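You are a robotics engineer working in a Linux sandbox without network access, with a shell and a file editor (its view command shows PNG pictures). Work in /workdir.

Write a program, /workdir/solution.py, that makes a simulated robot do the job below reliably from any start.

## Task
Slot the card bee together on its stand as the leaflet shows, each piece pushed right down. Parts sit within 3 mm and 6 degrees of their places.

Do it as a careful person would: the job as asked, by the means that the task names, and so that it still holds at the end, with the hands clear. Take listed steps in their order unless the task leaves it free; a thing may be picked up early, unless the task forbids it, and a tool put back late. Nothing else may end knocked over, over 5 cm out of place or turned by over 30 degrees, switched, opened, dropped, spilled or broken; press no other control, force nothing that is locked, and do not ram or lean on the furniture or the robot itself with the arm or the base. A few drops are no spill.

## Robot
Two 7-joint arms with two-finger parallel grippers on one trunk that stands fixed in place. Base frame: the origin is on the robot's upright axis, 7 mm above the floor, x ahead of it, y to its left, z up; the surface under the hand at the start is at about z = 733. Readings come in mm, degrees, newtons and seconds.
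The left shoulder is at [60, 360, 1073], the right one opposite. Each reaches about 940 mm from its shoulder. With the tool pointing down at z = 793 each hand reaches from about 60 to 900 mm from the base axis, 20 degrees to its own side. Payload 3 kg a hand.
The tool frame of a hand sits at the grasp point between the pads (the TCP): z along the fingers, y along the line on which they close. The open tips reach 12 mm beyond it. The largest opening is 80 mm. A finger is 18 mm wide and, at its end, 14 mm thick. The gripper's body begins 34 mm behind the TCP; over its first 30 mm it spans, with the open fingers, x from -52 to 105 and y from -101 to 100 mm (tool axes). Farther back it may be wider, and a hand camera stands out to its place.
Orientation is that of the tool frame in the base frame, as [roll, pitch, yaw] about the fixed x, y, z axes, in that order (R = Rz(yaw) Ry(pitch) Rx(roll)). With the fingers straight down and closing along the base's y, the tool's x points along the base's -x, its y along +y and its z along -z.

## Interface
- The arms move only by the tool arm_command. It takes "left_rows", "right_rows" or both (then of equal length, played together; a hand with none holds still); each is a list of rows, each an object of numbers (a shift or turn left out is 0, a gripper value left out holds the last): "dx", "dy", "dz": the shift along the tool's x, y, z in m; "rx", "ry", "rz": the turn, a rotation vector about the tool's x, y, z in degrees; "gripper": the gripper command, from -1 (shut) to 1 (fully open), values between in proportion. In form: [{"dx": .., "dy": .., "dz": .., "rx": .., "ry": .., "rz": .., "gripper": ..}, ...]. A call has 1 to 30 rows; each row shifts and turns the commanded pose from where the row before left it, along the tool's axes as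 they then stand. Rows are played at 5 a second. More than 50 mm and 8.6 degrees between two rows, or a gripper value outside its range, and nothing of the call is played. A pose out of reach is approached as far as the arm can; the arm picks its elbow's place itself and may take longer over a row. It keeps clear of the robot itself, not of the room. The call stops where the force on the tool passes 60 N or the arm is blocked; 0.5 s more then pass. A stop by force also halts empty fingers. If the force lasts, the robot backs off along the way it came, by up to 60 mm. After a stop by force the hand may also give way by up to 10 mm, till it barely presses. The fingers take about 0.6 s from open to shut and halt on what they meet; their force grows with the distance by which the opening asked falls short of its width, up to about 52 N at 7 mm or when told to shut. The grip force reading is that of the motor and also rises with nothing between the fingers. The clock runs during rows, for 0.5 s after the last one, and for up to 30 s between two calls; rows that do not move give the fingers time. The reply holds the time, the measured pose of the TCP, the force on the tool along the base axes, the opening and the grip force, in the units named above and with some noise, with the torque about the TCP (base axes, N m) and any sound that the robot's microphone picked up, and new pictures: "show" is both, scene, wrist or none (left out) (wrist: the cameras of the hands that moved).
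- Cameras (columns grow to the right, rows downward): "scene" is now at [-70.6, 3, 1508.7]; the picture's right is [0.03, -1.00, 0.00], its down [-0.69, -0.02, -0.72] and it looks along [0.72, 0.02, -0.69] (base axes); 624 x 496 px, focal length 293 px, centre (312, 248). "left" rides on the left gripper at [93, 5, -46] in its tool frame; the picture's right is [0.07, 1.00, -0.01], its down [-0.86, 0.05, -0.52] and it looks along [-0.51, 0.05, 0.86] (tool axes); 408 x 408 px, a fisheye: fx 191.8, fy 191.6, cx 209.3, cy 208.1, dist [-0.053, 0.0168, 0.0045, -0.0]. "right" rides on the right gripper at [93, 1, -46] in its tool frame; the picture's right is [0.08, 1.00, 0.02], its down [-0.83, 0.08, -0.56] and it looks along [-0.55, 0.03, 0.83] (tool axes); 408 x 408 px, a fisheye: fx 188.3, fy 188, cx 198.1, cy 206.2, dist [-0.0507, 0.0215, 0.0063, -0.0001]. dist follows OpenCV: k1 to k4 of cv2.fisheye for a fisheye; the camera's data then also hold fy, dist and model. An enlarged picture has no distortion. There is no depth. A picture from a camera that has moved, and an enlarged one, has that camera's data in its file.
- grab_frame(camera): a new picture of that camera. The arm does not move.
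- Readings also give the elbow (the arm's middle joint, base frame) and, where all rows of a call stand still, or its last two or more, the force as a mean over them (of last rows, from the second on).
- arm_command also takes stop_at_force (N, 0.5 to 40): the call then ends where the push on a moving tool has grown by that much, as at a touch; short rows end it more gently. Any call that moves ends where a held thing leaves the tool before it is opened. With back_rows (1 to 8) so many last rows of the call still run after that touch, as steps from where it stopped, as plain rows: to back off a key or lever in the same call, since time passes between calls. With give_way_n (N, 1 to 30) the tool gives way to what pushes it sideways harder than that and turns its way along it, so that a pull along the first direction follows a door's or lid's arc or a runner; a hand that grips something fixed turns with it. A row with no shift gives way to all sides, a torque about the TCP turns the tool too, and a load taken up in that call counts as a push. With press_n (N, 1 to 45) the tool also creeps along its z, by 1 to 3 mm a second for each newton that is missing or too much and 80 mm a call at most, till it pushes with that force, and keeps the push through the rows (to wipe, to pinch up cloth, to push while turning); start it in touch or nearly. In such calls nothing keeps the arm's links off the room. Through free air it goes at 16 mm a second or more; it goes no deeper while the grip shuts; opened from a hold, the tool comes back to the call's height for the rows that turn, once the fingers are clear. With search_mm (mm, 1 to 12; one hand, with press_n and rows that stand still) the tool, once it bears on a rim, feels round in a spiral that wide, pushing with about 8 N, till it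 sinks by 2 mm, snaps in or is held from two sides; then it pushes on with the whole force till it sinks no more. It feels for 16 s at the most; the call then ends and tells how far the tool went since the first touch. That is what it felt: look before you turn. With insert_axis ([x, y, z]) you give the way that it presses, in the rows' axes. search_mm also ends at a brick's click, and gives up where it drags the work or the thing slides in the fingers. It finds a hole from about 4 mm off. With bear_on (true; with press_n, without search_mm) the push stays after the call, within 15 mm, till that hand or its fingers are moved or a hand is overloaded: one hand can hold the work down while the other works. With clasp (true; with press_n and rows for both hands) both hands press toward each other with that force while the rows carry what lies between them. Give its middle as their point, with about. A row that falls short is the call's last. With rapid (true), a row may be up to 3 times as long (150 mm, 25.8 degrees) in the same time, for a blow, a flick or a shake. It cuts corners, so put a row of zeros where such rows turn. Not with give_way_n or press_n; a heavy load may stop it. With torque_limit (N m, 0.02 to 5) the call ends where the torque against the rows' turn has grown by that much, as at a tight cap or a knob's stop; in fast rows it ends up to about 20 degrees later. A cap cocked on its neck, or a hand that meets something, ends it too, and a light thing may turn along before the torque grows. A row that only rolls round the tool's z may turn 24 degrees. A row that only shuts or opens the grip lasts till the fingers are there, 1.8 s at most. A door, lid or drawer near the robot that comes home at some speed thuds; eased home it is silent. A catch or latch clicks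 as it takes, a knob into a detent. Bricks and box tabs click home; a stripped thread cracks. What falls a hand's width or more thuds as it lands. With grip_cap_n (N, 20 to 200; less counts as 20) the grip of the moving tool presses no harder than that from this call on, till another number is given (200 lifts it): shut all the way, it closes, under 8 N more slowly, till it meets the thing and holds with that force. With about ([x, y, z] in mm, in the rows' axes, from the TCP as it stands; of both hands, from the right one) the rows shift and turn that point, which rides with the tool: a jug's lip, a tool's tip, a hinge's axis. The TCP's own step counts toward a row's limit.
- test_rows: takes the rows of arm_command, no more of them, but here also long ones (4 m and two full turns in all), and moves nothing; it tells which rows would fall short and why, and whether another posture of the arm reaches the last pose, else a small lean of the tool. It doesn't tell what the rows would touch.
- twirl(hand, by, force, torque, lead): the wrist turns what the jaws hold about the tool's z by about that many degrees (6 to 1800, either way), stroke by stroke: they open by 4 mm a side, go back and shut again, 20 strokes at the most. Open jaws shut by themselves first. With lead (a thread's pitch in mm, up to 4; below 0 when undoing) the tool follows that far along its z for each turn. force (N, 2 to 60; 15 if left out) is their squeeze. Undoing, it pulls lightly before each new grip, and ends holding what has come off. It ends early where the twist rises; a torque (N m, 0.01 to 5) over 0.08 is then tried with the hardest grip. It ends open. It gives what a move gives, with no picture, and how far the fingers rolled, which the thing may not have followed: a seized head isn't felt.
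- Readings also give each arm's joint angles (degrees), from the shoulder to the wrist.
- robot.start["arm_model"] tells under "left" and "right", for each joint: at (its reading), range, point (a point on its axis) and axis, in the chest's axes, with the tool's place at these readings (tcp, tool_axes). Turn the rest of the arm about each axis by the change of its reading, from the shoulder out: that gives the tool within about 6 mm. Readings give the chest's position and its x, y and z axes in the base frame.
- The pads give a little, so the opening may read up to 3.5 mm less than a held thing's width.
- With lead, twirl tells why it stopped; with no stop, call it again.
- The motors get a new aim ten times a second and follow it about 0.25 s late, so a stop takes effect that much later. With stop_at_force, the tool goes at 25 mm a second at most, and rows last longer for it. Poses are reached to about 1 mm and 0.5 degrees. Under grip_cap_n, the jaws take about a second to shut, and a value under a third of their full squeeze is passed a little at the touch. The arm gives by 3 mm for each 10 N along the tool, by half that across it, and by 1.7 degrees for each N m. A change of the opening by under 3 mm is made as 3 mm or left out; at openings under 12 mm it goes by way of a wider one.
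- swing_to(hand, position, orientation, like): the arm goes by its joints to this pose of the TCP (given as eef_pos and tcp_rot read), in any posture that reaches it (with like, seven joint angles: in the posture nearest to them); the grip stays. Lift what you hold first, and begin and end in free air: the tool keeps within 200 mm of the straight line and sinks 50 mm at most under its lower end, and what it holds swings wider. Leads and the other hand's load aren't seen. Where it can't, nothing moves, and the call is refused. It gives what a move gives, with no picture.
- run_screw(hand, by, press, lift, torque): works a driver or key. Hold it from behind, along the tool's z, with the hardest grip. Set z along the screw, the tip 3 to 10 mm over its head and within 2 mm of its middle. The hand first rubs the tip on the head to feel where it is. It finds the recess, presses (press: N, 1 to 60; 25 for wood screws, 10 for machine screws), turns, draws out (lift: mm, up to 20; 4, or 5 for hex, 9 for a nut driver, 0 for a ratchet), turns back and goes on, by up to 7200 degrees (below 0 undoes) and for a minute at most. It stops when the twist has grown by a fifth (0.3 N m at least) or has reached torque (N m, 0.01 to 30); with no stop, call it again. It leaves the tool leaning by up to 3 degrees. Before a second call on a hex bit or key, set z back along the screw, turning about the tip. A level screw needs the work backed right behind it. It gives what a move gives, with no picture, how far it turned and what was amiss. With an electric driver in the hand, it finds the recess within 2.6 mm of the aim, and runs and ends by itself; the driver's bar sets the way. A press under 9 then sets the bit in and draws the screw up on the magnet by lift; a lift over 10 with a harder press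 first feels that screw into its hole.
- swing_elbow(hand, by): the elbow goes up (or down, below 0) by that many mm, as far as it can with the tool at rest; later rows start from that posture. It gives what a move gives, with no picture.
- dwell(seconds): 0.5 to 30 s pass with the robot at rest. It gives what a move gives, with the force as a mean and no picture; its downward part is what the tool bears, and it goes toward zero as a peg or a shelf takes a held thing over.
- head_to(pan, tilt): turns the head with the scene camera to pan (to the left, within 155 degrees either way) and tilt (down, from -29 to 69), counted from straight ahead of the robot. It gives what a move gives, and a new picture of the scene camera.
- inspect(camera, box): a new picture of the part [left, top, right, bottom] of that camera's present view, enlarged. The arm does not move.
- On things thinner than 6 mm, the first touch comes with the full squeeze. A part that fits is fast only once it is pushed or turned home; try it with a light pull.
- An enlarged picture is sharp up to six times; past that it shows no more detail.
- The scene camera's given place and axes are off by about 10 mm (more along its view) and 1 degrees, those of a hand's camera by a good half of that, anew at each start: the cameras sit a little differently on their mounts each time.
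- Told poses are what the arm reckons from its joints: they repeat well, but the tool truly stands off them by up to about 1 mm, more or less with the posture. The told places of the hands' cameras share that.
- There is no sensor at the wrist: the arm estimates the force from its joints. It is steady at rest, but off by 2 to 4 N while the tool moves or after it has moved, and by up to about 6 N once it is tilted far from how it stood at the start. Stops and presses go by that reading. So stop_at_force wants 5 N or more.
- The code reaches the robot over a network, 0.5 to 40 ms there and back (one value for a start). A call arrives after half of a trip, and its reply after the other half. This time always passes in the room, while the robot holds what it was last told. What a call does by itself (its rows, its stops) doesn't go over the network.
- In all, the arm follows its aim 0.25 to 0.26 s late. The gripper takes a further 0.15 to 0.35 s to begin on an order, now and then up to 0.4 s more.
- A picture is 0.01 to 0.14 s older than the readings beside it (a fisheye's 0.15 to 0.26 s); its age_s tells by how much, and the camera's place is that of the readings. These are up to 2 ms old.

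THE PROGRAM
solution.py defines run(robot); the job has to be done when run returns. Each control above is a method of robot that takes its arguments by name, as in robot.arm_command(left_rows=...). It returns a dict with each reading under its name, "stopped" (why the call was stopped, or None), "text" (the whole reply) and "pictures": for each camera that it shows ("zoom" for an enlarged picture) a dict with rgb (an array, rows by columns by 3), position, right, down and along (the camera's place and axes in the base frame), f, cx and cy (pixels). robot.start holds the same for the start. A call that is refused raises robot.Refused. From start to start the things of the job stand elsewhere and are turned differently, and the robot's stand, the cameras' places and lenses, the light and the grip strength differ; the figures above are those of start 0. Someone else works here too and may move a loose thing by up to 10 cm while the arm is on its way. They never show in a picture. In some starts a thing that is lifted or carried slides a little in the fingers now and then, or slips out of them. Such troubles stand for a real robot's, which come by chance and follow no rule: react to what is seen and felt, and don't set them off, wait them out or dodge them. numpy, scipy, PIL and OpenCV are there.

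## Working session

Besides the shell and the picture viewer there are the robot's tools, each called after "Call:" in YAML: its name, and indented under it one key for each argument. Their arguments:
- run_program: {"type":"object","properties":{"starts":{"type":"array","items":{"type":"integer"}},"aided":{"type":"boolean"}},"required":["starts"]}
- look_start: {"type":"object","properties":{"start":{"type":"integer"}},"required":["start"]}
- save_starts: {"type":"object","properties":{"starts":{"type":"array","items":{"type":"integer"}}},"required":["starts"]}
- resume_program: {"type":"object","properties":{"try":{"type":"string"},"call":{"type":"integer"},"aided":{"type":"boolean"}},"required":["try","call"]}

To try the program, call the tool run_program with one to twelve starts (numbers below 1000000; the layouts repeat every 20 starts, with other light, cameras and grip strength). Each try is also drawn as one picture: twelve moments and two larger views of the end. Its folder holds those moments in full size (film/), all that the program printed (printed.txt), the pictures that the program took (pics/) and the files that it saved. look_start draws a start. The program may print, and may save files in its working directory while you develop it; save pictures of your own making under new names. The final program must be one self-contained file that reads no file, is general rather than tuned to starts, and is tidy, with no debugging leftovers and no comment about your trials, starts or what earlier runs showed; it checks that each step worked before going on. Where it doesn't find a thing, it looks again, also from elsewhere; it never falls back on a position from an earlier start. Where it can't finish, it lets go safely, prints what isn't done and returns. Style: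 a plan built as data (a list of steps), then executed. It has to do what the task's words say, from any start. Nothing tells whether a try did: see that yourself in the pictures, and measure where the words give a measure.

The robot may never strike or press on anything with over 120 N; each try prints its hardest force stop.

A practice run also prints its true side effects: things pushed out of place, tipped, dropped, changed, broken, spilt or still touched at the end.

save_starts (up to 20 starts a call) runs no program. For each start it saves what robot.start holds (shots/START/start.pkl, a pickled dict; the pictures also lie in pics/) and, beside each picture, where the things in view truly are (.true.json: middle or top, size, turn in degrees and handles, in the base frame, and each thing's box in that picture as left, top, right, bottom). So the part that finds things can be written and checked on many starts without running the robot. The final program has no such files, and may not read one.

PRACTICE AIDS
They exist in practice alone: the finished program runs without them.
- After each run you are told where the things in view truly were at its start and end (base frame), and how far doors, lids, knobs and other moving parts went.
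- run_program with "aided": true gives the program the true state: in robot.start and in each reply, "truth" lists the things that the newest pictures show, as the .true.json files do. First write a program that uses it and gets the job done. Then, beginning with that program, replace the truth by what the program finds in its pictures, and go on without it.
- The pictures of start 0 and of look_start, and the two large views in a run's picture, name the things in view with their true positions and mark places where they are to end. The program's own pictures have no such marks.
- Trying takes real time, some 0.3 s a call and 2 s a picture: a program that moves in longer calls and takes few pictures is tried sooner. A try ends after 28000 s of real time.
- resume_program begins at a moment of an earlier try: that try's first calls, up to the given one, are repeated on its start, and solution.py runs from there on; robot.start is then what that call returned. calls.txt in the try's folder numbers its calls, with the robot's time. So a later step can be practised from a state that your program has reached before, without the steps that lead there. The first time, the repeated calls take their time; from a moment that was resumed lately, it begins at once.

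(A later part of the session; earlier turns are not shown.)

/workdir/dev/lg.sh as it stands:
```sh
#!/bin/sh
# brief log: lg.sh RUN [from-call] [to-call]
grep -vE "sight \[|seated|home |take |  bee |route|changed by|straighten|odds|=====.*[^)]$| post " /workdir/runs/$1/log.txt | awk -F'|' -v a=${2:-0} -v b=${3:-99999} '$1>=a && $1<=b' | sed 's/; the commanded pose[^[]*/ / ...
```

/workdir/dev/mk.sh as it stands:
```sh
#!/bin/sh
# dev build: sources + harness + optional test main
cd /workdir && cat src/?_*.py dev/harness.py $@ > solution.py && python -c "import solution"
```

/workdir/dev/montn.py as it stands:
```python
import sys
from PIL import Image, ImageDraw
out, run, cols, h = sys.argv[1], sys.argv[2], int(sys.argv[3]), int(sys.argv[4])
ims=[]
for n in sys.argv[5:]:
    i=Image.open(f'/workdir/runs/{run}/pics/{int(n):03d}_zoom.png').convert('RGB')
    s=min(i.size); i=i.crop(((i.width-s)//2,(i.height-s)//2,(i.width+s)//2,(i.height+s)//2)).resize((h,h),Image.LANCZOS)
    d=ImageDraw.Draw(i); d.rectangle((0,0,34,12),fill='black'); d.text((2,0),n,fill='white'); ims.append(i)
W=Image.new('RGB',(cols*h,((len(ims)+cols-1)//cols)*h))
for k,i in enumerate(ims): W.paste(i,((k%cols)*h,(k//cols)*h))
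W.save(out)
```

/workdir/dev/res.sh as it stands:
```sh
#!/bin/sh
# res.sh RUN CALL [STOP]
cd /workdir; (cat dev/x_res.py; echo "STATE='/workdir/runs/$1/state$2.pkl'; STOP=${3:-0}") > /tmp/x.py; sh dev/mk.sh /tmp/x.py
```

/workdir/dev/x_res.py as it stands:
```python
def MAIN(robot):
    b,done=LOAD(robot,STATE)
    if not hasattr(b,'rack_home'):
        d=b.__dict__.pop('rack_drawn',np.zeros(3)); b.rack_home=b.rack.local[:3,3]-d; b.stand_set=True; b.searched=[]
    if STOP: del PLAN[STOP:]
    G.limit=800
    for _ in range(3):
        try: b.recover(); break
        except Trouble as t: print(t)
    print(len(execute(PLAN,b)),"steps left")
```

View /workdir/pics/m1.png

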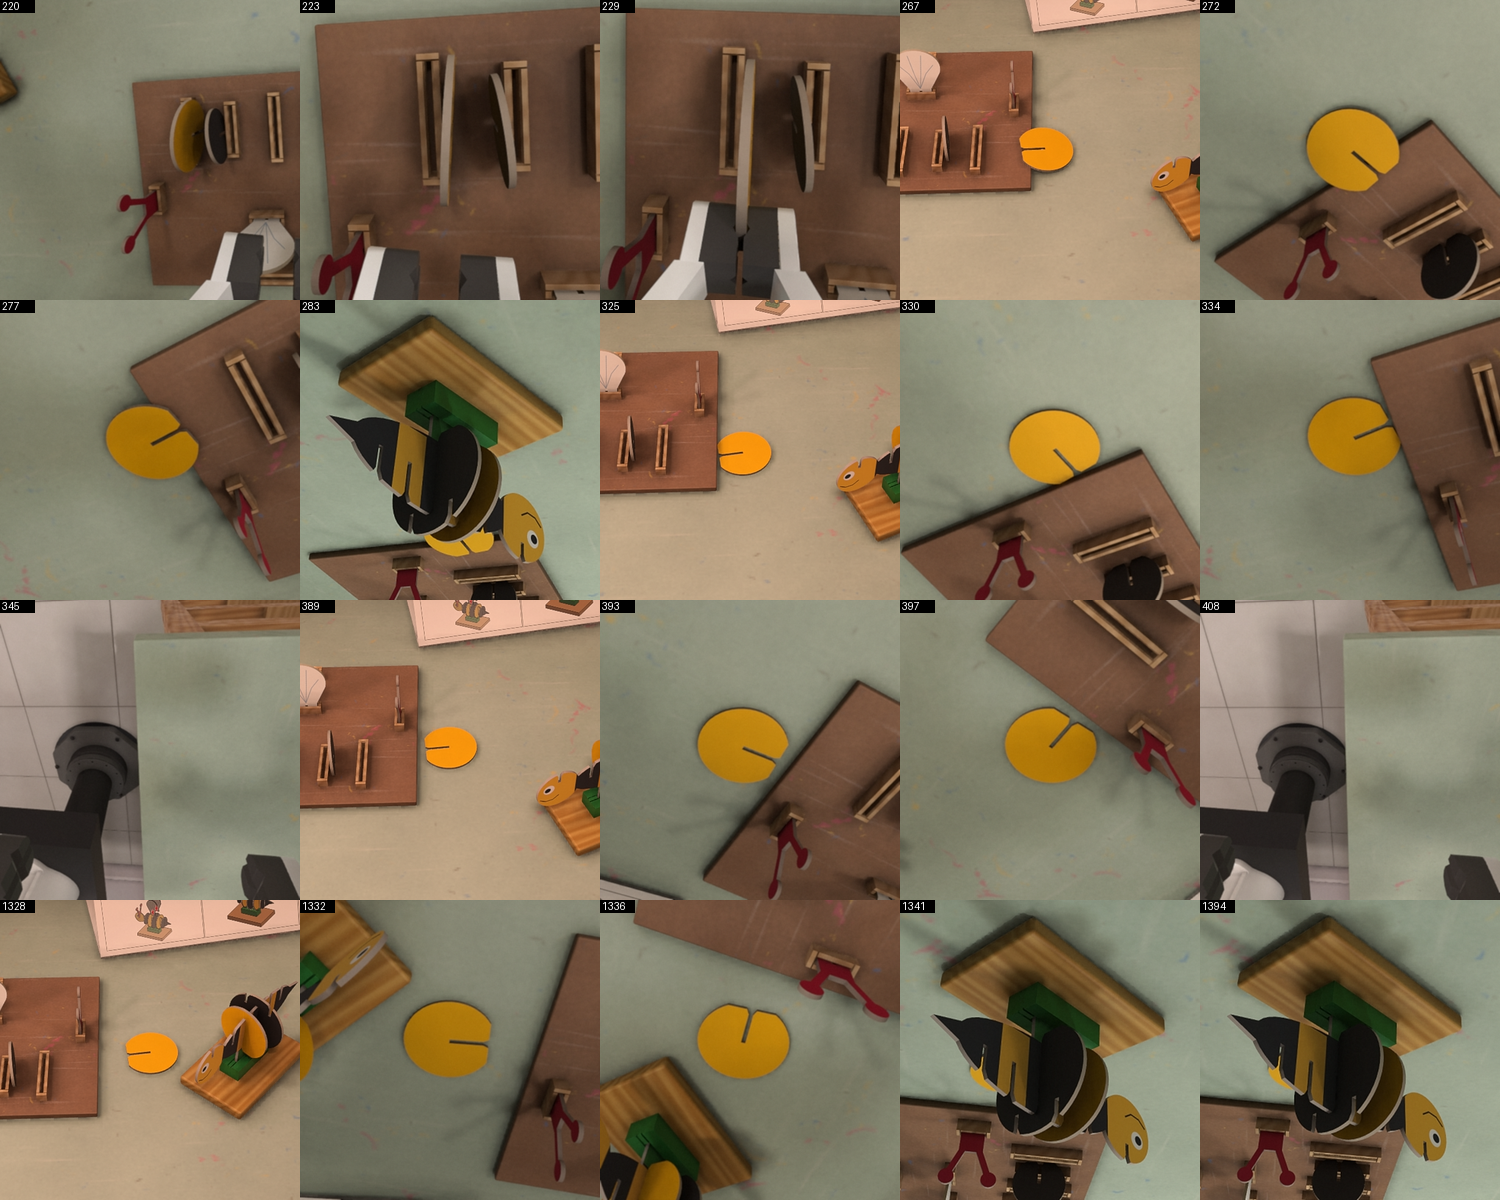

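```bash
cd /workdir && echo "G.limit=620" > /tmp/x.py && sh dev/mk.sh /tmp/x.py && ls runs/087_start1107/pics | grep png | sed 's/.png//g; s/_zoom//g' | sort -n | tr '\n' ' ' | cut -c1-1500; sed -n 100,330p runs/087_start1107/calls.txt | awk '{printf "%s:%d:%s ", $1,$2,substr($4,1,1)}'
```

```text
000_left 000_right 000_scene 006_scene 007 008 009 010 011 014 018 019 023 026 027 031 038 042 047 081 082 085 089 097 107 111 116 119 129 132 134 137 139 149 150 155 158 169 181 182 187 190 193 194 198 201 204 205 206 207 212 216 223 241 242 246 249 254 255 258 261 264 265 266 267 272 276 286 312 338 361 378 393 410 426 440 456 468 469 472 475 478 479 482 485 488 489 490 491 495 498 503 513 537 563 587 602 617 631 645 660 663 664 667 670 673 674 678 681 685 686 687 688 692 696 708 724 738 752 757 758 762 765 768 769 773 776 779 780 781 782 786 790 796 807 821 836 840 841 845 848 851 852 855 858 861 862 863 864 868 872 877 887 902 916 930 944 959 973 978 979 982 985 988 989 992 995 999 1000 1001 1002 1006 1010 1015 1025 1039 1044 1045 1048 1052 1055 1056 1059 1062 1065 1066 1067 1068 1072 1076 1081 1091 1105 1111 1112 1115 1118 1121 1122 1125 1128 1131 1132 1133 1134 1138 1142 1147 1157 1161 1162 1166 1169 1172 1173 1176 1179 1182 1183 1184 1185 1189 1194 1199 1209 1223 1238 1242 1243 1246 1249 1252 1253 1256 1259 1262 1263 1264 1265 1269 1273 1278 1288 1303 1317 1331 1345 1360 1375 1389 1403 1408 1409 1412 1415 1418 1419 1423 1426 1429 1430 1431 1432 1436 1441 1448 1458 1472 1486 1500 1514 1529 1533 1534 1538 1541 1545 1546 1550 1553 1556 1557 1558 1559 1563 1568 1573 1583 1598 1612 1626 1640 1644 1645 1648 1651 1654 1655 1658 1661 1664 1665 1666 1667 1671 1675 1681 1691 1705 1720 1734 1739 1740 1743 1746 1749 1750 1754 1757 1760 1761 1762 1763 1767 1771 1778 1788 1802 1816 
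100:219:a 101:220:a 102:221:a 103:222:a 104:223:a 105:224:a 106:224:i 107:230:a 108:230:i 109:231:a 110:231:i 111:232:a 112:233:a 113:233:i 114:234:a 115:234:i 116:235:a 117:237:a 118:238:a 119:239:a 120:240:a 121:242:a 122:243:a 123:244:a 124:244:i 125:244:i 126:246:a 127:250:a 128:251:a 129:251:a 130:251:i 131:254:a 132:254:a 133:254:i 134:257:a 135:258:a 136:258:a 137:259:a 138:260:a 139:261:a 140:262:a 141:263:a 142:264:a 143:264:i 144:268:a 145:269:a 146:271:a 147:273:a 148:274:a 149:279:a 150:280:a 151:282:a 152:284:a 153:285:a 154:285:i 155:285:i 156:289:a 157:290:s 158:291:a 159:291:i 160:294:a 161:295:a 162:295:i 163:298:a 164:299:a 165:300:i 166:300:i 167:304:a 168:305:a 169:305:i 170:308:a 171:309:a 172:309:i 173:313:a 174:314:a 175:315:i 176:316:i 177:316:i 178:318:i 179:323:a 180:324:a 181:326:a 182:326:i 183:329:a 184:330:a 185:330:a 186:330:i 187:334:a 188:335:a 189:345:a 190:347:s 191:348:a 192:348:i 193:351:a 194:352:a 195:360:a 196:365:a 197:367:a 198:369:a 199:374:a 200:378:a 201:379:a 202:380:a 203:384:a 204:385:a 205:387:a 206:388:a 207:389:a 208:389:i 209:390:i 210:393:a 211:396:s 212:396:a 213:396:i 214:400:a 215:401:a 216:401:i 217:403:a 218:406:s 219:406:a 220:407:i 221:407:i 222:411:a 223:412:a 224:412:i 225:415:a 226:416:a 227:416:i 228:419:a 229:420:a 230:422:i 231:422:i 232:422:i 233:425:i 234:429:a 235:431:a 236:432:a 237:432:i 238:435:a 239:436:a 240:436:a 241:436:i 242:440:a 243:441:a 244:447:t 245:447:t 246:448:t 247:448:t 248:449:a 249:451:a 250:451:a 251:451:i 252:456:a 253:460:a 254:461:a 255:463:a 256:468:a 257:469:a 258:470:a 259:472:a 260:473:a 261:475:a 262:476:a 263:478:a 264:479:a 265:481:a 266:482:a 267:484:a 268:486:a 269:487:a 270:488:a 271:489:a 272:490:a 273:491:a 274:492:a 275:492:i 276:495:a 277:500:a 278:502:s 279:504:a 280:506:a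 281:510:a 282:511:a 283:512:a 284:514:a 285:515:a 286:517:a 287:518:a 288:520:a 289:522:a 290:523:a 291:525:a 292:526:a 293:528:a 294:529:a 295:530:a 296:531:a 297:533:a 298:534:a 299:534:a 300:534:i 301:537:a 302:540:a 303:542:s 304:543:a 305:545:a 306:550:a 307:551:a 308:553:a 309:554:a 310:556:a 311:557:a 312:559:a 313:560:a 314:562:a 315:563:a 316:564:a 317:565:a 318:567:a 319:568:a 320:568:a 321:568:i 322:571:a 323:573:a 324:575:a 325:577:a 326:581:a 327:582:a 328:585:a 329:588:a 330:592:a 
```

Call:
run_program:
  starts: [1103,1107]

```text
start 1103: the program ran to its end; ended at 1125 s after 621 calls; force stops 0; side effects: none; picture: runs/088_start1103/film.png
truly, at the start (base frame, mm): bee stand middle [666.0, -46.0, 747.0], turned -93.0 degrees; card bee body middle [720.0, 214.0, 782.0], turned -92.0 degrees; small black card disc middle [572.0, 315.0, 763.0], turned 99.0 degrees; yellow card disc middle [582.0, 218.0, 770.0], turned 92.0 degrees; large black card disc middle [579.0, 250.0, 773.0], turned 84.0 degrees; yellow card disc middle [585.0, 141.0, 770.0], turned 87.0 degrees; small black card disc middle [587.0, 165.0, 763.0], turned 97.0 degrees; card wing middle [673.0, 289.0, 779.0], turned -88.0 degrees; card wing middle [676.0, 207.0, 779.0], turned -88.0 degrees; card feeler piece middle [655.0, 93.0, 769.0], turned 92.0 degrees; bee parts rack middle [642.0, 206.0, 743.0], turned -88.0 degrees
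truly, at the end (base frame, mm): bee stand middle [528.0, -149.0, 747.0], turned -65.0 degrees; card bee body middle [528.0, -148.0, 787.0], turned -66.0 degrees; small black card disc middle [514.0, -118.0, 805.0], turned -65.0 degrees; yellow card disc middle [523.0, -139.0, 806.0], turned 115.0 degrees; large black card disc middle [533.0, -160.0, 806.0], turned 115.0 degrees; yellow card disc middle [543.0, -181.0, 806.0], turned 114.0 degrees; small black card disc middle [552.0, -202.0, 805.0], turned 115.0 degrees; card wing middle [643.0, 234.0, 779.0], turned -84.0 degrees; card wing middle [655.0, 153.0, 779.0], turned -84.0 degrees; card feeler piece middle [529.0, 101.0, 741.0], turned 176.0 degrees; bee parts rack middle [618.0, 149.0, 743.0], turned -84.0 degrees
feelers onto the head: the left arm was stopped on its way
feelers onto the head: the feeler piece did not slide along
feelers onto the head: call limit
feelers onto the head: call limit
feelers onto the head: call limit
feelers onto the head: call limit
feelers onto the head: call limit
feelers onto the head: call limit
feelers onto the head: call limit
feelers onto the head: call limit
feelers onto the head: call limit
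feelers onto the head: call limit
feelers onto the head: call limit
feelers onto the head: call limit
feelers onto the head: call limit
Not done: feelers onto the head; check what the wings will cover; far wing; near wing; slide the rack back; check the whole bee
.limit: raise SystemError('call limit')
                        ^^^^^^^^^^^^^^^^^^^^^^^^^^^^^^^
SystemError: call limit

start 1107: the program ran to its end; ended at 1035 s after 621 calls; force stops 0; side effects: bee rib0 is still touched; picture: runs/088_start1107/film.png
truly, at the start (base frame, mm): bee stand middle [651.0, -301.0, 751.0], turned -99.0 degrees; card bee body middle [758.0, 7.0, 789.0], turned -94.0 degrees; small black card disc middle [598.0, 120.0, 769.0], turned 86.0 degrees; yellow card disc middle [591.0, 23.0, 776.0], turned 86.0 degrees; large black card disc middle [594.0, 72.0, 780.0], turned 86.0 degrees; yellow card disc middle [584.0, -73.0, 776.0], turned 86.0 degrees; small black card disc middle [585.0, -34.0, 769.0], turned 83.0 degrees; card wing middle [700.0, 91.0, 786.0], turned -94.0 degrees; card wing middle [693.0, 0.0, 786.0], turned -94.0 degrees; card feeler piece middle [659.0, -114.0, 775.0], turned 90.0 degrees; bee parts rack middle [656.0, 3.0, 746.0], turned -94.0 degrees
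truly, at the end (base frame, mm): bee stand middle [471.0, -190.0, 751.0], turned -65.0 degrees; card bee body middle [470.0, -189.0, 796.0], turned -65.0 degrees; small black card disc middle [453.0, -156.0, 867.0], turned 115.0 degrees; yellow card disc middle [465.0, -178.0, 816.0], turned 115.0 degrees; large black card disc middle [476.0, -201.0, 817.0], turned -67.0 degrees; yellow card disc middle [487.0, -225.0, 816.0], turned 115.0 degrees; small black card disc middle [582.0, 126.0, 769.0], turned 82.0 degrees; card wing middle [700.0, 248.0, 786.0], turned -96.0 degrees; card wing middle [691.0, 157.0, 786.0], turned -96.0 degrees; card feeler piece middle [653.0, 44.0, 775.0], turned 89.0 degrees; bee parts rack middle [654.0, 161.0, 746.0], turned -96.0 degrees
large disc onto the middle: the left arm was stopped on its way
large disc onto the middle: the left arm was stopped on its way
front small disc: call limit
front small disc: call limit
front small disc: call limit
front small disc: call limit
front small disc: call limit
front small disc: call limit
front small disc: call limit
front small disc: call limit
front small disc: call limit
front small disc: call limit
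front small disc: call limit
front small disc: call limit
front small disc: call limit
front small disc: call limit
front small disc: call limit
Not done: front small disc; rear small disc; feelers onto the head; check what the wings will cover; far wing; near wing; slide the rack back; check the whole bee
.limit: raise SystemError('call limit')
                        ^^^^^^^^^^^^^^^^^^^^^^^^^^^^^^^
SystemError: call limit
```

```bash
cd /workdir && grep "=====" runs/088_start1103/log.txt | head -14; sh dev/lg.sh 088_start1103 280 620 | head -90
```

```text
0|0s ===== find the things 
44|70s ===== bring the rack within reach 
46|74s ===== set out the stand 
65|93s ===== body into the stand 
100|129s ===== large disc onto the middle 
134|172s ===== front yellow disc 
173|219s ===== rear yellow disc 
214|260s ===== front small disc 
254|310s ===== rear small disc 
296|353s ===== feelers onto the head 
313|367s ===== feelers onto the head (recover)
356|410s ===== feelers onto the head 
460|527s ===== feelers onto the head (recover)
502|582s ===== feelers onto the head 
285|344s sink [ 0.1 0.9 3.2 0.1 0.3 -0.3]
308|361s askew [118.1 10. 14.2] [-0. -0. -0.2] 0.06942940623674772
312|365s drawn [0.8999999761581421, 0.3199999928474426] [d035]
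313|367s ! arm_command {} left joints allow a turn about the tool's z of: [270, -110.0] stopped in row 4 (left hand): the held thing left the tool [642.2, 30.2, 814.5] [0.1, -1.3, 
313|367s TROUBLE the left arm was stopped on its way
313|367s ===== feelers onto the head (recover)
332|383s refind stand [ 528.8 -149.3 732.3] [0.88, 0.9, 0.94, 0.95, 0.93, 0.97, 0.94] [d036]
342|393s refind rack [641.2 205.6 732.1] [0.86, 0.78, 0.82] [d037]
356|410s seek feeler piece [640. 56. 736.] [640.8 40.7 734.3] [-0.01, -0.02, 1.0] 0.8146736025810242 [d038]
370|419s edge (1, 0, 0) [-3.9 0.7 0. 0. 0. 0.4] [d040]
370|419s miss [ 577.9 643. -102.2] -398.8
370|419s push feeler piece [640.8 40.7 734.5] [626.9 -2.1 734.5] -100
388|442s stroke left [641.9 51.1 746.5] 85 0 26 -2.7 [-0. 0.7 -0.3] [-1.4 -1. -0.9]
394|445s lying [-1.6 6.9 3.4] 0.89 [d041]
394|445s miss [620.9 591.2 -5.7] -338.7
394|446s push feeler piece [620.3 0.3 734.5] [575.3 0.3 734.5] -6
402|458s stroke left [630.5 -2. 746.5] 169 0 26 -3.0 [-0.1 0.4 -0.3] [-3.9 -1.1 -1. ]
408|461s lying [-0. -6.1 -0. ] 0.88 [d042]
408|461s miss [631.8 552.5 0. ] -299.1
408|463s push feeler piece [581.2 -1.5 734.5] [540.1 16.8 734.5] 35
419|476s stroke left [591.1 -4.8 746.5] 163 0 26 -3.0 [ 0.6 -0.8 -0.1] [-3. -1.3 -0.2]
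425|479s lying [ 2.5 1.9 -3.1] 0.86 [d043]
425|479s miss [639.3 519.6 -31.9] -264.9
425|481s push feeler piece [538.8 14.8 734.5] [383.5 83.9 734.5] 35
436|498s stroke left [548.9 17.2 746.5] -165 0 26 -2.8 [ 0.9 0.4 -0.2] [-2.7 -3.4 -2.2]
442|501s lying [ 0.1 -5.2 -0.7] 0.78 [d044]
442|501s miss [616.3 370.2 -66.2] -133.5
442|501s push feeler piece [386.7 88. 734.5] [467.1 335.2 734.5] -35
454|521s stroke left [364.8 62.4 746.5] 139 0 6 -2.9 [-0.1 0.3 -0.3] [-1.8 -1.5 -1.7]
460|527s lying [ 0.1 0.7 -11.2] 0.0 [d045]
460|527s TROUBLE the feeler piece did not slide along
460|527s ===== feelers onto the head (recover)
477|552s refind stand [ 528.6 -149.2 732.3] [0.91, 0.9, 0.95, 0.93, 0.94, 0.95, 0.91] [d046]
484|562s ! arm_command {} left joints allow a turn about the tool's z of: [170, -140.0] heard: thud [570.6, 269.4, 990.1] [-1.2, -1.9, -2.5] 79.5
488|565s refind rack [641. 205.3 732.1] [0.86, 0.84, 0.83] [d047]
502|582s seek feeler piece [544. 216. 736.] [540.8 200.5 742. ] [-0.01, -0, 1.0] 0.7851787209510803 [d048]
507|650s slide feeler piece -1.8 0.0 0 65 [ 4.8 -143.9]
514|681s stroke right [527.2 242.6 754.1] -88 0 6 -1.8 [ 0.4 -0.7 -1. ] [-2. 3.6 -0.3]
528|693s refind stand [ 528.6 -149.4 732.3] [0.91, 0.9, 0.95, 0.94, 0.94, 0.94, 0.92] [d050]
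538|704s refind rack [639.9 160. 732.1] [0.87, 0.83, 0.84] [d051]
552|722s seek feeler piece [552. 96. 744.] [555.3 105.4 741.9] [-0.01, -0, 1.0] 0.7803276777267456 [d052]
562|822s slide feeler piece 3 0 12 25 [-29.5 -5.5]
569|841s stroke left [542.4 101.3 757.1] -169 12 6 -1.1 [-0.9 0.4 -2.9] [ 1.4 -0.1 5.5]
587|862s refind stand [ 528.8 -149.2 732.3] [0.92, 0.89, 0.95, 0.93, 0.92, 0.94, 0.91] [d053]
597|874s refind rack [617.5 148.9 732.1] [0.88, 0.87, 0.87] [d054]
611|893s seek feeler piece [520. 96. 744.] [527.4 100.6 741.8] [-0, -0, 1.0] 0.7615407109260559 [d055]
619|992s slide feeler piece 3 0 12 25 [-29.8 -3.3]
```

```bash
cd /workdir && grep "=====" runs/088_start1107/log.txt | head -12; sh dev/lg.sh 088_start1107 130 560 | grep -v "  ! " | head -70; tail -1 runs/088_start1107/log.txt
```

```text
0|0s ===== find the things 
44|72s ===== bring the rack within reach 
72|232s ===== set out the stand 
89|249s ===== body into the stand 
127|286s ===== large disc onto the middle 
144|309s ===== large disc onto the middle (recover)
188|356s ===== large disc onto the middle 
467|672s ===== large disc onto the middle (recover)
508|717s ===== large disc onto the middle 
517|727s ===== front yellow disc 
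560|773s ===== rear yellow disc 
600|815s ===== front small disc 
139|296s askew [-60. -62.5 14.2] [-0.2 0. -0.5] 0.16215791754291442
143|300s drawn [0.6700000166893005, 0.3400000035762787] [d011]
144|309s ! arm_command {} left joints allow a turn about the tool's z of: [310, -50.0] heard: thud stopped in row 30 (left hand): the held thing left the tool [526.6, -170.4, 938.7
144|309s TROUBLE the left arm was stopped on its way
144|309s ===== large disc onto the middle (recover)
164|325s refind stand [ 471. -189.6 734.8] [0.9, 0.88] [d012]
174|336s refind rack [652.7 159.3 735.2] [0.83, 0.82, 0.81, 0.86, 0.88, 0.88, 0.91, 0.95] [d013]
188|356s seek large black disc [768. -88. 738.] [ 764.6 -100. 736.9] [-0.01, -0, 1.0] 0.7939899563789368 [d014]
201|365s edge (0, -1, 0) [-2.7 0.3 0. 0. 0. 0.5] [d016]
201|365s miss [-183.3 895. 140.7] -539.0
203|369s push large black disc [ 764.6 -100. 736.5] [ 594.6 -100. 736.5] 0
213|385s stroke right [ 802.6 -112.2 748.5] 162 0 63 -3.5 [-0.4 0.7 0.2] [-1.3 0.4 0.1]
219|389s lying [ 0.2 -1.1 -2.5] 0.91 [d017]
219|390s push large black disc [593.6 -99.6 736.5] [512.7 -40.8 736.5] 0
228|401s stroke right [ 624. -122.1 748.5] 144 0 68 -3.1 [-0.5 0.2 -0.4] [0.7 0.8 0.1]
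234|404s lying [ 1. 0.1 -0.5] 0.96 [d018]
234|410s push large black disc [512.3 -41.8 736.5] [468.3 -32.4 736.5] 0
243|423s stroke right [552.4 -32.8 748.5] 12 0 64 -3.2 [-0.5 -0.7 0.5] [ 0.4 -1.4 -0.6]
249|426s lying [0.7 1.3 2. ] 0.9 [d019]
249|430s push large black disc [469.1 -33.7 736.5] [425.1 -24.3 736.5] 0
257|441s stroke right [504.3 -21.7 748.5] -162 0 68 -3.0 [-0.2 -0.1 0.7] [-0.3 -1.3 -0.9]
263|444s lying [ 0.6 -0.3 0.5] 0.89 [d020]
263|452s push large black disc [424.5 -24.6 736.5] [380.5 -15.3 736.5] 35
274|465s stroke right [464.6 -11.7 748.5] -162 0 61 -3.1 [-0.8 -0.2 -0.3] [ 1.2 -1.9 -0.5]
280|469s lying [ 1. -0.2 19.7] 0.9 [d021]
280|469s push large black disc [380.4 -16.6 736.5] [344.7 99.7 736.5] 0
290|482s stroke right [387.8 -55.8 748.5] -78 0 65 -3.1 [-0.1 0.5 0.2] [-0.4 2.9 -0.1]
296|486s lying [0.4 0. 1.4] 0.82 [d022]
308|497s refind stand [ 470.9 -189.6 734.8] [0.9, 0.91] [d023]
318|507s refind rack [652.6 159.2 735.2] [0.84, 0.82, 0.81, 0.86, 0.9, 0.87, 0.9, 0.93] [d024]
330|527s seek large black disc [344. 96. 754.] [345.4 100.4 736.4] [-0.03, 0, 1.0] 0.7699292302131653 [d025]
338|533s edge (0, -1, 0) [-0.3 -0.1 0. 0. 0. 0.1] [d026]
338|533s miss [133.9 554.1 126.6] -121.1
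338|533s push large black disc [345.4 100.4 736.5] [412.3 174.8 736.5] 100
356|553s stroke left [319.3 70.3 748.5] 48 0 60 -2.4 [ 0.8 -0.1 0.3] [-1.3 0.7 0.4]
362|557s lying [-3.2 4.1 13.6] 0.83 [d027]
362|557s miss [ 52.7 446.3 40.2] -173.8
362|558s push large black disc [409.8 179.1 736.5] [490.1 426.4 736.5] 20
375|579s stroke left [389.1 151. 748.5] 54 0 73 -2.6 [ 0.4 0.3 -0. ] [-0.6 0.9 0.9]
381|582s lying [-0.2 0.1 1.5] 0.88 [d028]
381|582s miss [-97. 235.4 21.6] -181.9
381|582s push large black disc [489.9 426.5 736.5] [459. 521.6 736.5] 22
391|593s stroke left [485.2 383.9 748.5] 84 0 63 -2.5 [-0.1 -0.6 -0.1] [-0.4 0.2 0.9]
397|597s lying [-0.1 0.4 5.9] 0.81 [d029]
397|597s miss [-90.2 132.4 5.9] -89.1
397|597s push large black disc [458.9 521.9 736.5] [358.5 545.7 736.5] 6
406|608s stroke left [492.7 534.9 748.5] 24 0 69 -2.5 [-0.7 -0.8 0. ] [-1.3 -0.8 -0.3]
412|612s lying [ 1.3 0.8 -3.9] 0.81 [d030]
412|612s miss [ 1.6 74.3 -3.9] -66.7
412|613s push large black disc [359.4 546.8 736.5] [331.6 601.5 736.5] -4
421|622s stroke left [381.5 508.9 748.5] 120 0 60 -2.4 [ 0.1 0.1 -0.6] [-1.2 1. 0. ]
427|625s lying [0.1 1.1 0.2] 0.87 [d031]
427|625s miss [ 6.5 11.8 -0. ] -9.4
427|625s push large black disc [331.3 602.6 736.5] [326.5 615.6 736.5] 0
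435|631s stroke left [349.7 561.6 748.5] 114 0 58 -2.5 [ 0.4 -0.2 0.2] [-0.5 0.6 -0.2]
441|634s lying [0.1 0.5 0.3] 0.86 [d032]
441|634s miss [ 6.4 -2.3 0.3] 4.0
467|672s ! arm_command {} left joints allow a turn about the tool's z of: [320, -30.0] stopped in row 1 (left hand): the held thing left the tool [476.7, -201.7, 927.5] [0.7, 0, 0.
467|672s TROUBLE the left arm was stopped on its way
467|672s ===== large disc onto the middle (recover)
486|687s refind stand [ 470.6 -189.7 735.4] [0.79, 0.83] [d036]
496|698s refind rack [652.8 159.3 735.2] [0.82, 0.79, 0.83, 0.85, 0.87, 0.84, 0.88, 0.95] [d037]
508|717s seek large black disc [ 496. -192. 826.] [ 476.2 -201.5 816.4] [0.39, -0.92, 0.0] 0.9487353563308716 [d038]
529|736s askew [-14.9 -61.9 14.5] [-0.1 0. -0.1] 0.43955207413557845
533|740s drawn [0.7400000095367432, 0.3400000035762787] [d042]
549|764s sink [ 0.3 0.1 2.1 -0.1 0.1 -0.3]
621|844s END k 1.065 z 735.0 slab [252.8 636.8 735. ] 0.1 cpu 140
```

```bash
cd /workdir && sh dev/res.sh 088_start1103 173 7 && sed -i 's/G.limit=800/G.limit=330/' solution.py && python dev/montn.py pics/m1.png 087_start1107 8 190 312 338 361 378 393 410 426 440 456 537 563 587 602 617 631 645 660 724 738 752 821 836 902 916 930 944 959 973 1039 1105 1223 1238 1303 1317 1331 1345 1360 1375 1389 1403
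```

```text
(no output)
```

Call:
resume_program:
  try: "087_start1103"
  call: 324

```text
start 1103: the program ran to its end; ended at 1381 s after 331 calls; force stops 0; side effects: none; picture: runs/089_start1103/film.png
truly, at the start (base frame, mm): bee stand middle [666.0, -46.0, 747.0], turned -93.0 degrees; card bee body middle [720.0, 214.0, 782.0], turned -92.0 degrees; small black card disc middle [572.0, 315.0, 763.0], turned 99.0 degrees; yellow card disc middle [582.0, 218.0, 770.0], turned 92.0 degrees; large black card disc middle [579.0, 250.0, 773.0], turned 84.0 degrees; yellow card disc middle [585.0, 141.0, 770.0], turned 87.0 degrees; small black card disc middle [587.0, 165.0, 763.0], turned 97.0 degrees; card wing middle [673.0, 289.0, 779.0], turned -88.0 degrees; card wing middle [676.0, 207.0, 779.0], turned -88.0 degrees; card feeler piece middle [655.0, 93.0, 769.0], turned 92.0 degrees; bee parts rack middle [642.0, 206.0, 743.0], turned -88.0 degrees
truly, at the end (base frame, mm): bee stand middle [531.0, -151.0, 747.0], turned -65.0 degrees; card bee body middle [531.0, -150.0, 787.0], turned -65.0 degrees; small black card disc middle [572.0, 315.0, 763.0], turned 99.0 degrees; yellow card disc middle [526.0, -140.0, 806.0], turned 115.0 degrees; large black card disc middle [536.0, -161.0, 806.0], turned 115.0 degrees; yellow card disc middle [385.0, 690.0, 733.0], turned 27.0 degrees; small black card disc middle [587.0, 165.0, 763.0], turned 97.0 degrees; card wing middle [673.0, 289.0, 779.0], turned -88.0 degrees; card wing middle [676.0, 207.0, 779.0], turned -88.0 degrees; card feeler piece middle [655.0, 93.0, 769.0], turned 92.0 degrees
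rear yellow disc: call limit
rear yellow disc: call limit
rear yellow disc: call limit
rear yellow disc: call limit
rear yellow disc: call limit
rear yellow disc: call limit
rear yellow disc: call limit
rear yellow disc: call limit
rear yellow disc: call limit
rear yellow disc: call limit
rear yellow disc: call limit
rear yellow disc: call limit
rear yellow disc: call limit
rear yellow disc: call limit
rear yellow disc: call limit
1 steps left
```

View /workdir/pics/m1.png

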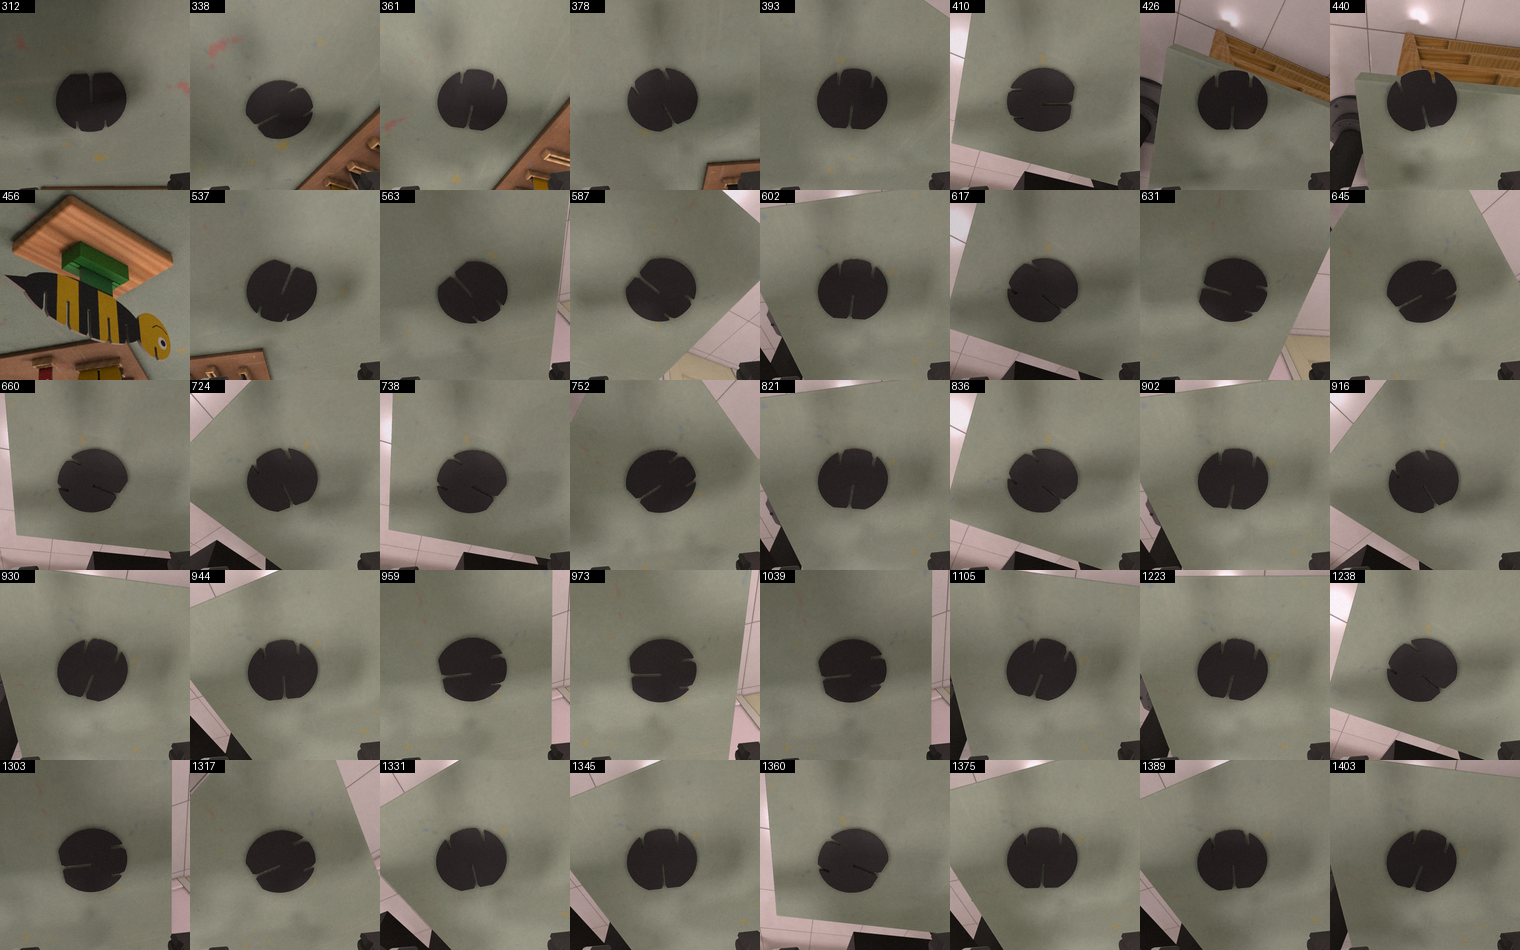

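```bash
cd /workdir; sh dev/lg.sh 089_start1103 | grep -v refind | head -60; grep -n "test_rows" runs/087_start1107/calls.txt | awk '{printf "%s ", $1}' | sed 's/[0-9]*://g' | cut -c1-600; sh dev/res.sh 088_start1107 127 5 && sed -i 's/G.limit=800/G.limit=260/' solution.py
```

```text
37|44s seek yellow disc [616. 32. 736.] [620.6 30.6 734.2] [0, -0, 1.0] 0.8201918005943298 [d003]
50|55s edge (1, 0, 0) [-3.8 0.6 0. 0. 0. 0.3] [d005]
50|55s miss [ 584.3 627.1 -114.3] -379.2
52|140s slide yellow disc -1.8 0.0 -20 4 [17.5 -4.1]
59|159s stroke left [578.8 35.6 749.2] -163 20 26 -3.3 [-0. 0.5 -0.4] [-2.5 -2.3 4.1]
102|210s seek yellow disc [640. 24. 736.] [644.3 25.8 734.3] [-0, 0, 1.0] 0.8443131446838379 [d008]
111|217s edge (1, 0, 0) [ 0.1 -0. 0. 0. 0. -0. ] [d009]
111|217s miss [ 581.4 651.5 -115.1] -402.9
111|230s push yellow disc [644.3 25.8 734.5] [599.3 25.8 734.5] -35
122|246s stroke left [669.3 5.1 746.5] 138 0 55 -3.0 [-0.2 -0.5 0. ] [-2.2 -0.5 -0.3]
128|251s lying [ 0.5 0.9 22.8] 0.9 [d010]
128|251s miss [ 600.4 605. -102.9] -355.2
128|269s push yellow disc [600. 24.6 734.5] [636.4 -1.8 734.5] 0
137|286s stroke left [567.8 19.8 746.5] 12 0 56 -2.9 [ 0.4 -0.4 -0.4] [-0.9 -1.5 -0.3]
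143|289s lying [ 0.2 -1. -2.3] 0.89 [d011]
143|289s miss [ 614.8 646.5 -100.6] -389.8
143|298s push yellow disc [636.6 -0.8 734.5] [592.5 8.5 734.5] -35
154|313s stroke left [664.6 -19.2 746.5] 144 0 55 -2.9 [-0.5 -0.4 0.4] [-2.1 -0.3 0.4]
160|317s lying [-0.2 0.1 21.4] 0.92 [d012]
160|317s miss [622.8 595.8 -87. ] -341.5
160|335s push yellow disc [592.9 8.3 734.5] [556.5 -18.2 734.5] 0
168|352s stroke left [618.4 23. 746.5] 30 0 60 -2.8 [-0.9 -0.8 0.7] [-2.8 -0.7 -2.5]
174|355s lying [-0.2 -2.4 12.2] 0.89 [d013]
174|355s miss [653. 574.9 -99.2] -309.6
174|384s push yellow disc [557.5 -15.9 734.5] [512.5 -15.9 734.5] 35
185|402s stroke left [595.9 -18.5 746.5] -6 0 49 -2.9 [ 0.2 0.1 -0. ] [-1. 0.3 -0.7]
191|406s lying [ 2.7 -2.9 -22.2] 0.92 [d014]
191|406s miss [ 658. 536.3 -112. ] -269.1
191|424s push yellow disc [513. -12.4 734.5] [468.9 -3. 734.5] 35
202|441s stroke left [535.7 1.2 746.5] 36 0 58 -2.7 [-0.4 0.6 -0.1] [-2. -0.7 -1.1]
208|444s lying [ -2.6 2.7 -15.7] 0.89 [d015]
208|444s miss [ 657.2 497.4 -131.3] -228.3
208|468s push yellow disc [468.3 -7.1 734.5] [512.3 2.3 734.5] -66
222|488s stroke left [441.1 4.4 746.5] 156 0 60 -2.8 [0.3 0. 0.3] [-1.7 -2.3 0.7]
228|492s lying [ 0.4 1.5 40.4] 0.88 [d016]
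228|493s miss [ 648.1 530.1 -106. ] -267.9
228|510s push yellow disc [512.7 0.5 734.5] [468.7 -8.8 734.5] 0
236|525s stroke left [545.7 24.1 746.5] -144 0 40 -2.8 [-0.2 0.2 -0.3] [-2.8 -1.9 -0.5]
242|528s lying [ 0.8 -0.4 -3.9] 0.9 [d017]
242|528s miss [ 670.8 489.7 -102.1] -223.0
242|553s push yellow disc [469.4 -8.4 734.5] [510.5 9.9 734.5] -35
253|573s stroke left [433. -10.7 746.5] 6 0 51 -2.7 [ 0.5 -0.6 -0.5] [-0.3 0.4 -0.2]
259|578s lying [-0.8 -0.8 19. ] 0.86 [d018]
259|578s miss [644.8 516.4 -86.1] -259.4
259|590s push yellow disc [510.9 10.7 734.5] [465.9 10.7 734.5] 0
268|604s stroke left [544.4 27.7 746.5] -150 0 46 -3.0 [ 0.7 0.5 -0.3] [-2.5 0.3 -2.5]
274|609s lying [-43.6 12.8 0.8] 0.96 [d019]
274|609s miss [667.7 429.4 -87. ] -169.8
274|609s push yellow disc [420.6 14.5 734.5] [447.8 273. 734.5] -87
291|632s stroke left [436.4 -16.2 746.5] 114 0 52 -2.9 [-0.5 -0.1 -0.1] [-0.3 -1.1 -0.1]
297|637s lying [-0.5 0.2 24.6] 0.88 [d020]
297|637s miss [409.2 347. -24.6] -180.5
297|637s push yellow disc [447.7 272.8 734.5] [465.5 441.9 734.5] -25
308|652s stroke left [446.2 238.3 746.5] 84 0 53 -2.7 [ 0. -0.8 0.3] [-3.6 -0.6 -0.5]
314|656s lying [-0.4 -0.1 12.8] 0.82 [d021]
314|656s miss [238. 309.6 -12.8] -204.2
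314|657s push yellow disc [465.6 441.8 734.5] [385.3 689.1 734.5] -13
326|675s stroke left [457. 408.4 746.5] 72 0 53 -2.8 [ 0.4 -0.3 -0.1] [-1. -1.6 -0.2]
331|678s TROUBLE Traceback (most recent call last):
331|678s ===== rear yellow disc (recover)
244 245 246 247 398 460 461 462 463 647 648 649 650 651 652 745 746 747 748 824 825 826 827 959 960 961 962 1024 1025 1026 1027 1089 1090 1091 1092 1140 1141 1142 1143 1218 1219 1220 1221 1385 1386 1387 1388 1509 1510 1511 1512 1615 1616 1617 1618 1711 1712 1713 1714 1902 1903 1904 1905 
```

```bash
cd /workdir && sed -n 345,520p runs/087_start1103/calls.txt | awk '{printf "%s:%d%s ", $1,$2,substr($4,1,1)}'; echo; sed -n 1,335p src/a_geometry.py | sed -n '/^class Shape/,$p'
```

```text
345:613i 346:613i 347:613i 348:616i 349:620a 350:621a 351:621a 352:621i 353:624a 354:625a 355:626a 356:626i 357:630a 358:632a 359:638t 360:638t 361:638t 362:638t 363:641a 364:642a 365:643a 366:643i 367:674a 368:675a 369:707a 370:711a 371:713a 372:716a 373:720a 374:722a 375:723a 376:725a 377:730a 378:731a 379:732a 380:734a 381:736a 382:736i 383:736i 384:741a 385:743a 386:743i 387:746a 388:747a 389:747i 390:750a 391:752a 392:753i 393:753i 394:757a 395:758a 396:758i 397:761a 398:761a 399:761i 400:765a 401:767a 402:768i 403:768i 404:768i 405:771i 406:775a 407:776a 408:776a 409:776i 410:779a 411:782s 412:782a 413:783a 414:783i 415:787a 416:789a 417:795t 418:795t 419:795t 420:795t 421:799a 422:801s 423:802a 424:803a 425:803i 426:836a 427:837a 428:870a 429:877a 430:878a 431:879a 432:881a 433:881a 434:883a 435:885a 436:891a 437:893a 438:896s 439:897a 440:897i 441:898i 442:903a 443:904a 444:904i 445:907a 446:908a 447:908i 448:912a 449:913a 450:914i 451:915i 452:918a 453:919a 454:919i 455:922a 456:923a 457:923i 458:926a 459:927a 460:928i 461:928i 462:928i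 463:931i 464:935a 465:937s 466:938a 467:939a 468:939i 469:942a 470:943a 471:943a 472:943i 473:947a 474:948a 475:957a 476:958a 477:958i 478:961a 479:962a 480:962t 481:962t 482:962t 483:962t 484:965a 485:968s 486:969a 487:970a 488:970i 489:1003a 490:1004a 491:1037a 492:1044a 493:1044a 494:1046a 495:1048a 496:1048a 497:1050a 498:1052a 499:1058a 500:1060a 501:1064s 502:1064a 503:1064i 504:1065i 505:1069a 506:1071a 507:1071i 508:1074a 509:1075a 510:1075i 511:1078a 512:1080a 513:1081i 514:1081i 515:1084a 516:1085a 517:1085i 518:1088a 519:1090s 520:1091a 
class Shape:
    """Solids that are fast to each other."""

    def __init__(self, name, *solids):
        self.name, self.solids = name, solids
        self.edges = joined([solid.edges for solid in solids])
        self.faces = joined([solid.faces for solid in solids])
        points = np.vstack([self.edges.points, self.faces.points])
        self.skin = points[np.unique(np.rint(points / 2), axis=0, return_index=True)[1]]
        self.middle = self.faces.points.mean(axis=0)
        self.low, self.high = points.min(axis=0), points.max(axis=0)
        self.radius = norm(self.high - self.low) / 2

    def probes(self):
        """Marks all over one side of the shape, and just outside its first solid, where its colours should end."""
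        plate = self.solids[0]
        broad = np.argmin(plate.high - plate.low)
        halo = marks(plate.edges.points - 7 * plate.edges.inward, plate.edges.normals, 0.0, FOREIGN)
        halo = chosen(halo, (plate.distance(halo.points) > 6) & (halo.normals[:, broad] > 0))
        return joined([chosen(self.faces, self.faces.normals[:, broad] >= 0), halo])

    def distance(self, points):
        return np.min([solid.distance(points) for solid in self.solids], axis=0)

    def hit(self, eye, points):
        return np.min([solid.hit(eye, points) for solid in self.solids], axis=0)


def oval(x, z, half_width, half_height):
    angles = np.radians(np.arange(0, 360, 3))
    return np.c_[x + half_width * np.cos(angles), z + half_height * np.sin(angles)]


def mirrored(half):
    return np.array(half + [(-x, z) for x, z in reversed(half)], float)


def slot(x, end, mouth):
    """The cut for an upright slot with a chamfered mouth."""
    out = np.sign(mouth - end)
    return CUT, mirrored([(1.8, end), (1.8, mouth - 4 * out), (5.8, mouth + 4 * out)]) + (x, 0)


def disc(name, colour, radius, *more):
    flat = -0.86 * radius
    return Shape(name, Card([(colour, np.maximum(oval(0, 0, radius, radius), (-radius, flat))),
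                             slot(0, 0, flat), *more]))


def holder(x, y, length, across):
    """The rails and end blocks that hold one piece upright on the rack."""
    half = length / 2
    spans = [((-half, half), (side * 2.3, side * 6.1)) for side in (-1, 1)]
    spans += [((side * half, side * (half + 3.5)), (-6.1, 6.1)) for side in (-1, 1)]
    return [Box(np.add(x, span[across]), np.add(y, span[1 - across]), (8, 20), WOOD, 5) for span in spans]


ABDOMEN, HEAD = oval(0, 0, 70, 27), oval(-89, 0, 26, 25)
TAB = np.array([(-32, 0), (-32, -59), (-30, -61), (6, -61), (8, -59), (8, 0)])
BODY = Shape("body", Card([
    (BLACK, ABDOMEN), (BLACK, HEAD), (BLACK, TAB), (BLACK, np.array([(66, -7), (87, 0), (66, 7)])),
    (GREEN, np.minimum(TAB, (8, -27))), (YELLOW, np.minimum(HEAD, (-67.5, 25))),
    *((YELLOW, np.clip(ABDOMEN, (x - 12, -25), (x + 12, 27))[np.abs(ABDOMEN[:, 0] - x) < 15]) for x in (-24, 24)),
    *(slot(x, 0, 27 * np.sqrt(1 - (x / 70) ** 2)) for x in (-48, -24, 0, 24, 48)), slot(-88, 12, 25)]))
LARGE_DISC = disc("large black disc", BLACK, 38, slot(-17, 22, 35), slot(17, 22, 35))
YELLOW_DISC = disc("yellow disc", YELLOW, 34)
SMALL_DISC = disc("small black disc", BLACK, 27)
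FEELERS = Shape("feeler piece", Card([
    (RED, mirrored([(11, -12), (11, 18), (21.7, 42), (16.5, 43), (5.2, 18)])),
    (RED, oval(-19, 43, 7, 7)), (RED, oval(19, 43, 7, 7)), slot(0, 0, -12)]))
WING = Shape("wing", Card([
    (WHITE, mirrored([(13.5, -12), (13.5, 3.5), (25.5, 25.3)])), (WHITE, oval(0, 39, 29, 29)), slot(0, 0, -12)]))

# What stands on the rack: the piece, where its holder is, the holder's length, and whether it runs along y.
STOCK = [(WING, -85, 35, 30, 0), (WING, 0, 35, 30, 0), (BODY, -10, 96, 42, 0), (FEELERS, 118, 10, 25, 1),
         (YELLOW_DISC, -15, -62, 62, 1), (YELLOW_DISC, 75, -62, 62, 1), (LARGE_DISC, -60, -62, 68, 1),
         (SMALL_DISC, -105, -62, 51, 1), (SMALL_DISC, 30, -62, 51, 1)]
BOARD = Box((-140, 140), (-117.5, 117.5), (1, 8), WOOD, 3)
RACK = Shape("rack", BOARD, *(box for _, *place in STOCK for box in holder(*place)))
STAND = Shape("stand", Box((-70, 70), (-45, 45), (1.5, 12.7), WOOD, 4),
              Box((-32.2, 32.2), (-13.8, 13.8), (14.5, 32), GREEN, 2))

# The table, reckoned from its front left corner; only the two edges that meet there are looked for.
SLAB = Shape("table", Box((0, 1000), (-2000, 0), (-400, 0), TABLE, 100))
SLAB.edges = joined([marks(np.linspace((0, 0, 0), (0, -1200, 0), 400), UP, (1.0, 0, 0), TABLE),
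                     marks(np.linspace((0, 0, 0), (450, 0, 0), 150), UP, (0, -1.0, 0), TABLE)])

PAD = Shape("pad", Box((-8.8, 8.8), (0, 9.4), (-6.6, 8.7), BLACK, 0.7))
FINGER = Shape("finger", Box((-9, 9), (0, 14.5), (-7, 12), BLACK, 2), Box((-10, 10), (8, 18), (-9, -5), spacing=2),
               Box((-10, 10), (10, 22), (-15, -9), spacing=2), Box((-10, 10), (12, 26), (-34, -15), spacing=2))
PALM = Shape("palm", Box((-23, 23), (-102, 102), (-60, -34), spacing=5),
             Box((-54, 34), (-102, 102), (-110, -56), spacing=8), Box((-55, 55), (-55, 55), (-260, -100), spacing=15),
             Box((72, 116), (-22, 26), (-85, -34), BLACK, 5), Box((30, 100), (-8, 12), (-125, -70), BLACK, 15))
LINK = Shape("arm", Box((-75, 75), (-75, 75), (-70, 200), WHITE, 100),
             Box((-75, 75), (-75, 75), (200, 470), BLACK, 100))
TIP = 12.0
```

Call:
resume_program:
  try: "087_start1107"
  call: 459

```text
start 1107: the program ran to its end; ended at 1088 s after 191 calls; force stops 0; side effects: none; picture: runs/090_start1107/film.png
truly, at the start (base frame, mm): bee stand middle [651.0, -301.0, 751.0], turned -99.0 degrees; card bee body middle [758.0, 7.0, 789.0], turned -94.0 degrees; small black card disc middle [598.0, 120.0, 769.0], turned 86.0 degrees; yellow card disc middle [591.0, 23.0, 776.0], turned 86.0 degrees; large black card disc middle [594.0, 72.0, 780.0], turned 86.0 degrees; yellow card disc middle [584.0, -73.0, 776.0], turned 86.0 degrees; small black card disc middle [585.0, -34.0, 769.0], turned 83.0 degrees; card wing middle [700.0, 91.0, 786.0], turned -94.0 degrees; card wing middle [693.0, 0.0, 786.0], turned -94.0 degrees; card feeler piece middle [659.0, -114.0, 775.0], turned 90.0 degrees; bee parts rack middle [656.0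, 3.0, 746.0], turned -94.0 degrees
truly, at the end (base frame, mm): bee stand middle [470.0, -188.0, 751.0], turned -65.0 degrees; card bee body middle [469.0, -187.0, 796.0], turned -65.0 degrees; small black card disc middle [597.0, 277.0, 769.0], turned 84.0 degrees; yellow card disc middle [588.0, 181.0, 776.0], turned 84.0 degrees; large black card disc middle [475.0, -200.0, 817.0], turned 115.0 degrees; yellow card disc middle [578.0, 85.0, 776.0], turned 85.0 degrees; small black card disc middle [581.0, 123.0, 769.0], turned 82.0 degrees; card wing middle [699.0, 245.0, 786.0], turned -96.0 degrees; card wing middle [690.0, 154.0, 786.0], turned -96.0 degrees; card feeler piece middle [652.0, 41.0, 775.0], turned 89.0 degrees; bee parts rack middle [652.0, 158.0, 746.0], turned -96.0 degrees
0 steps left
```

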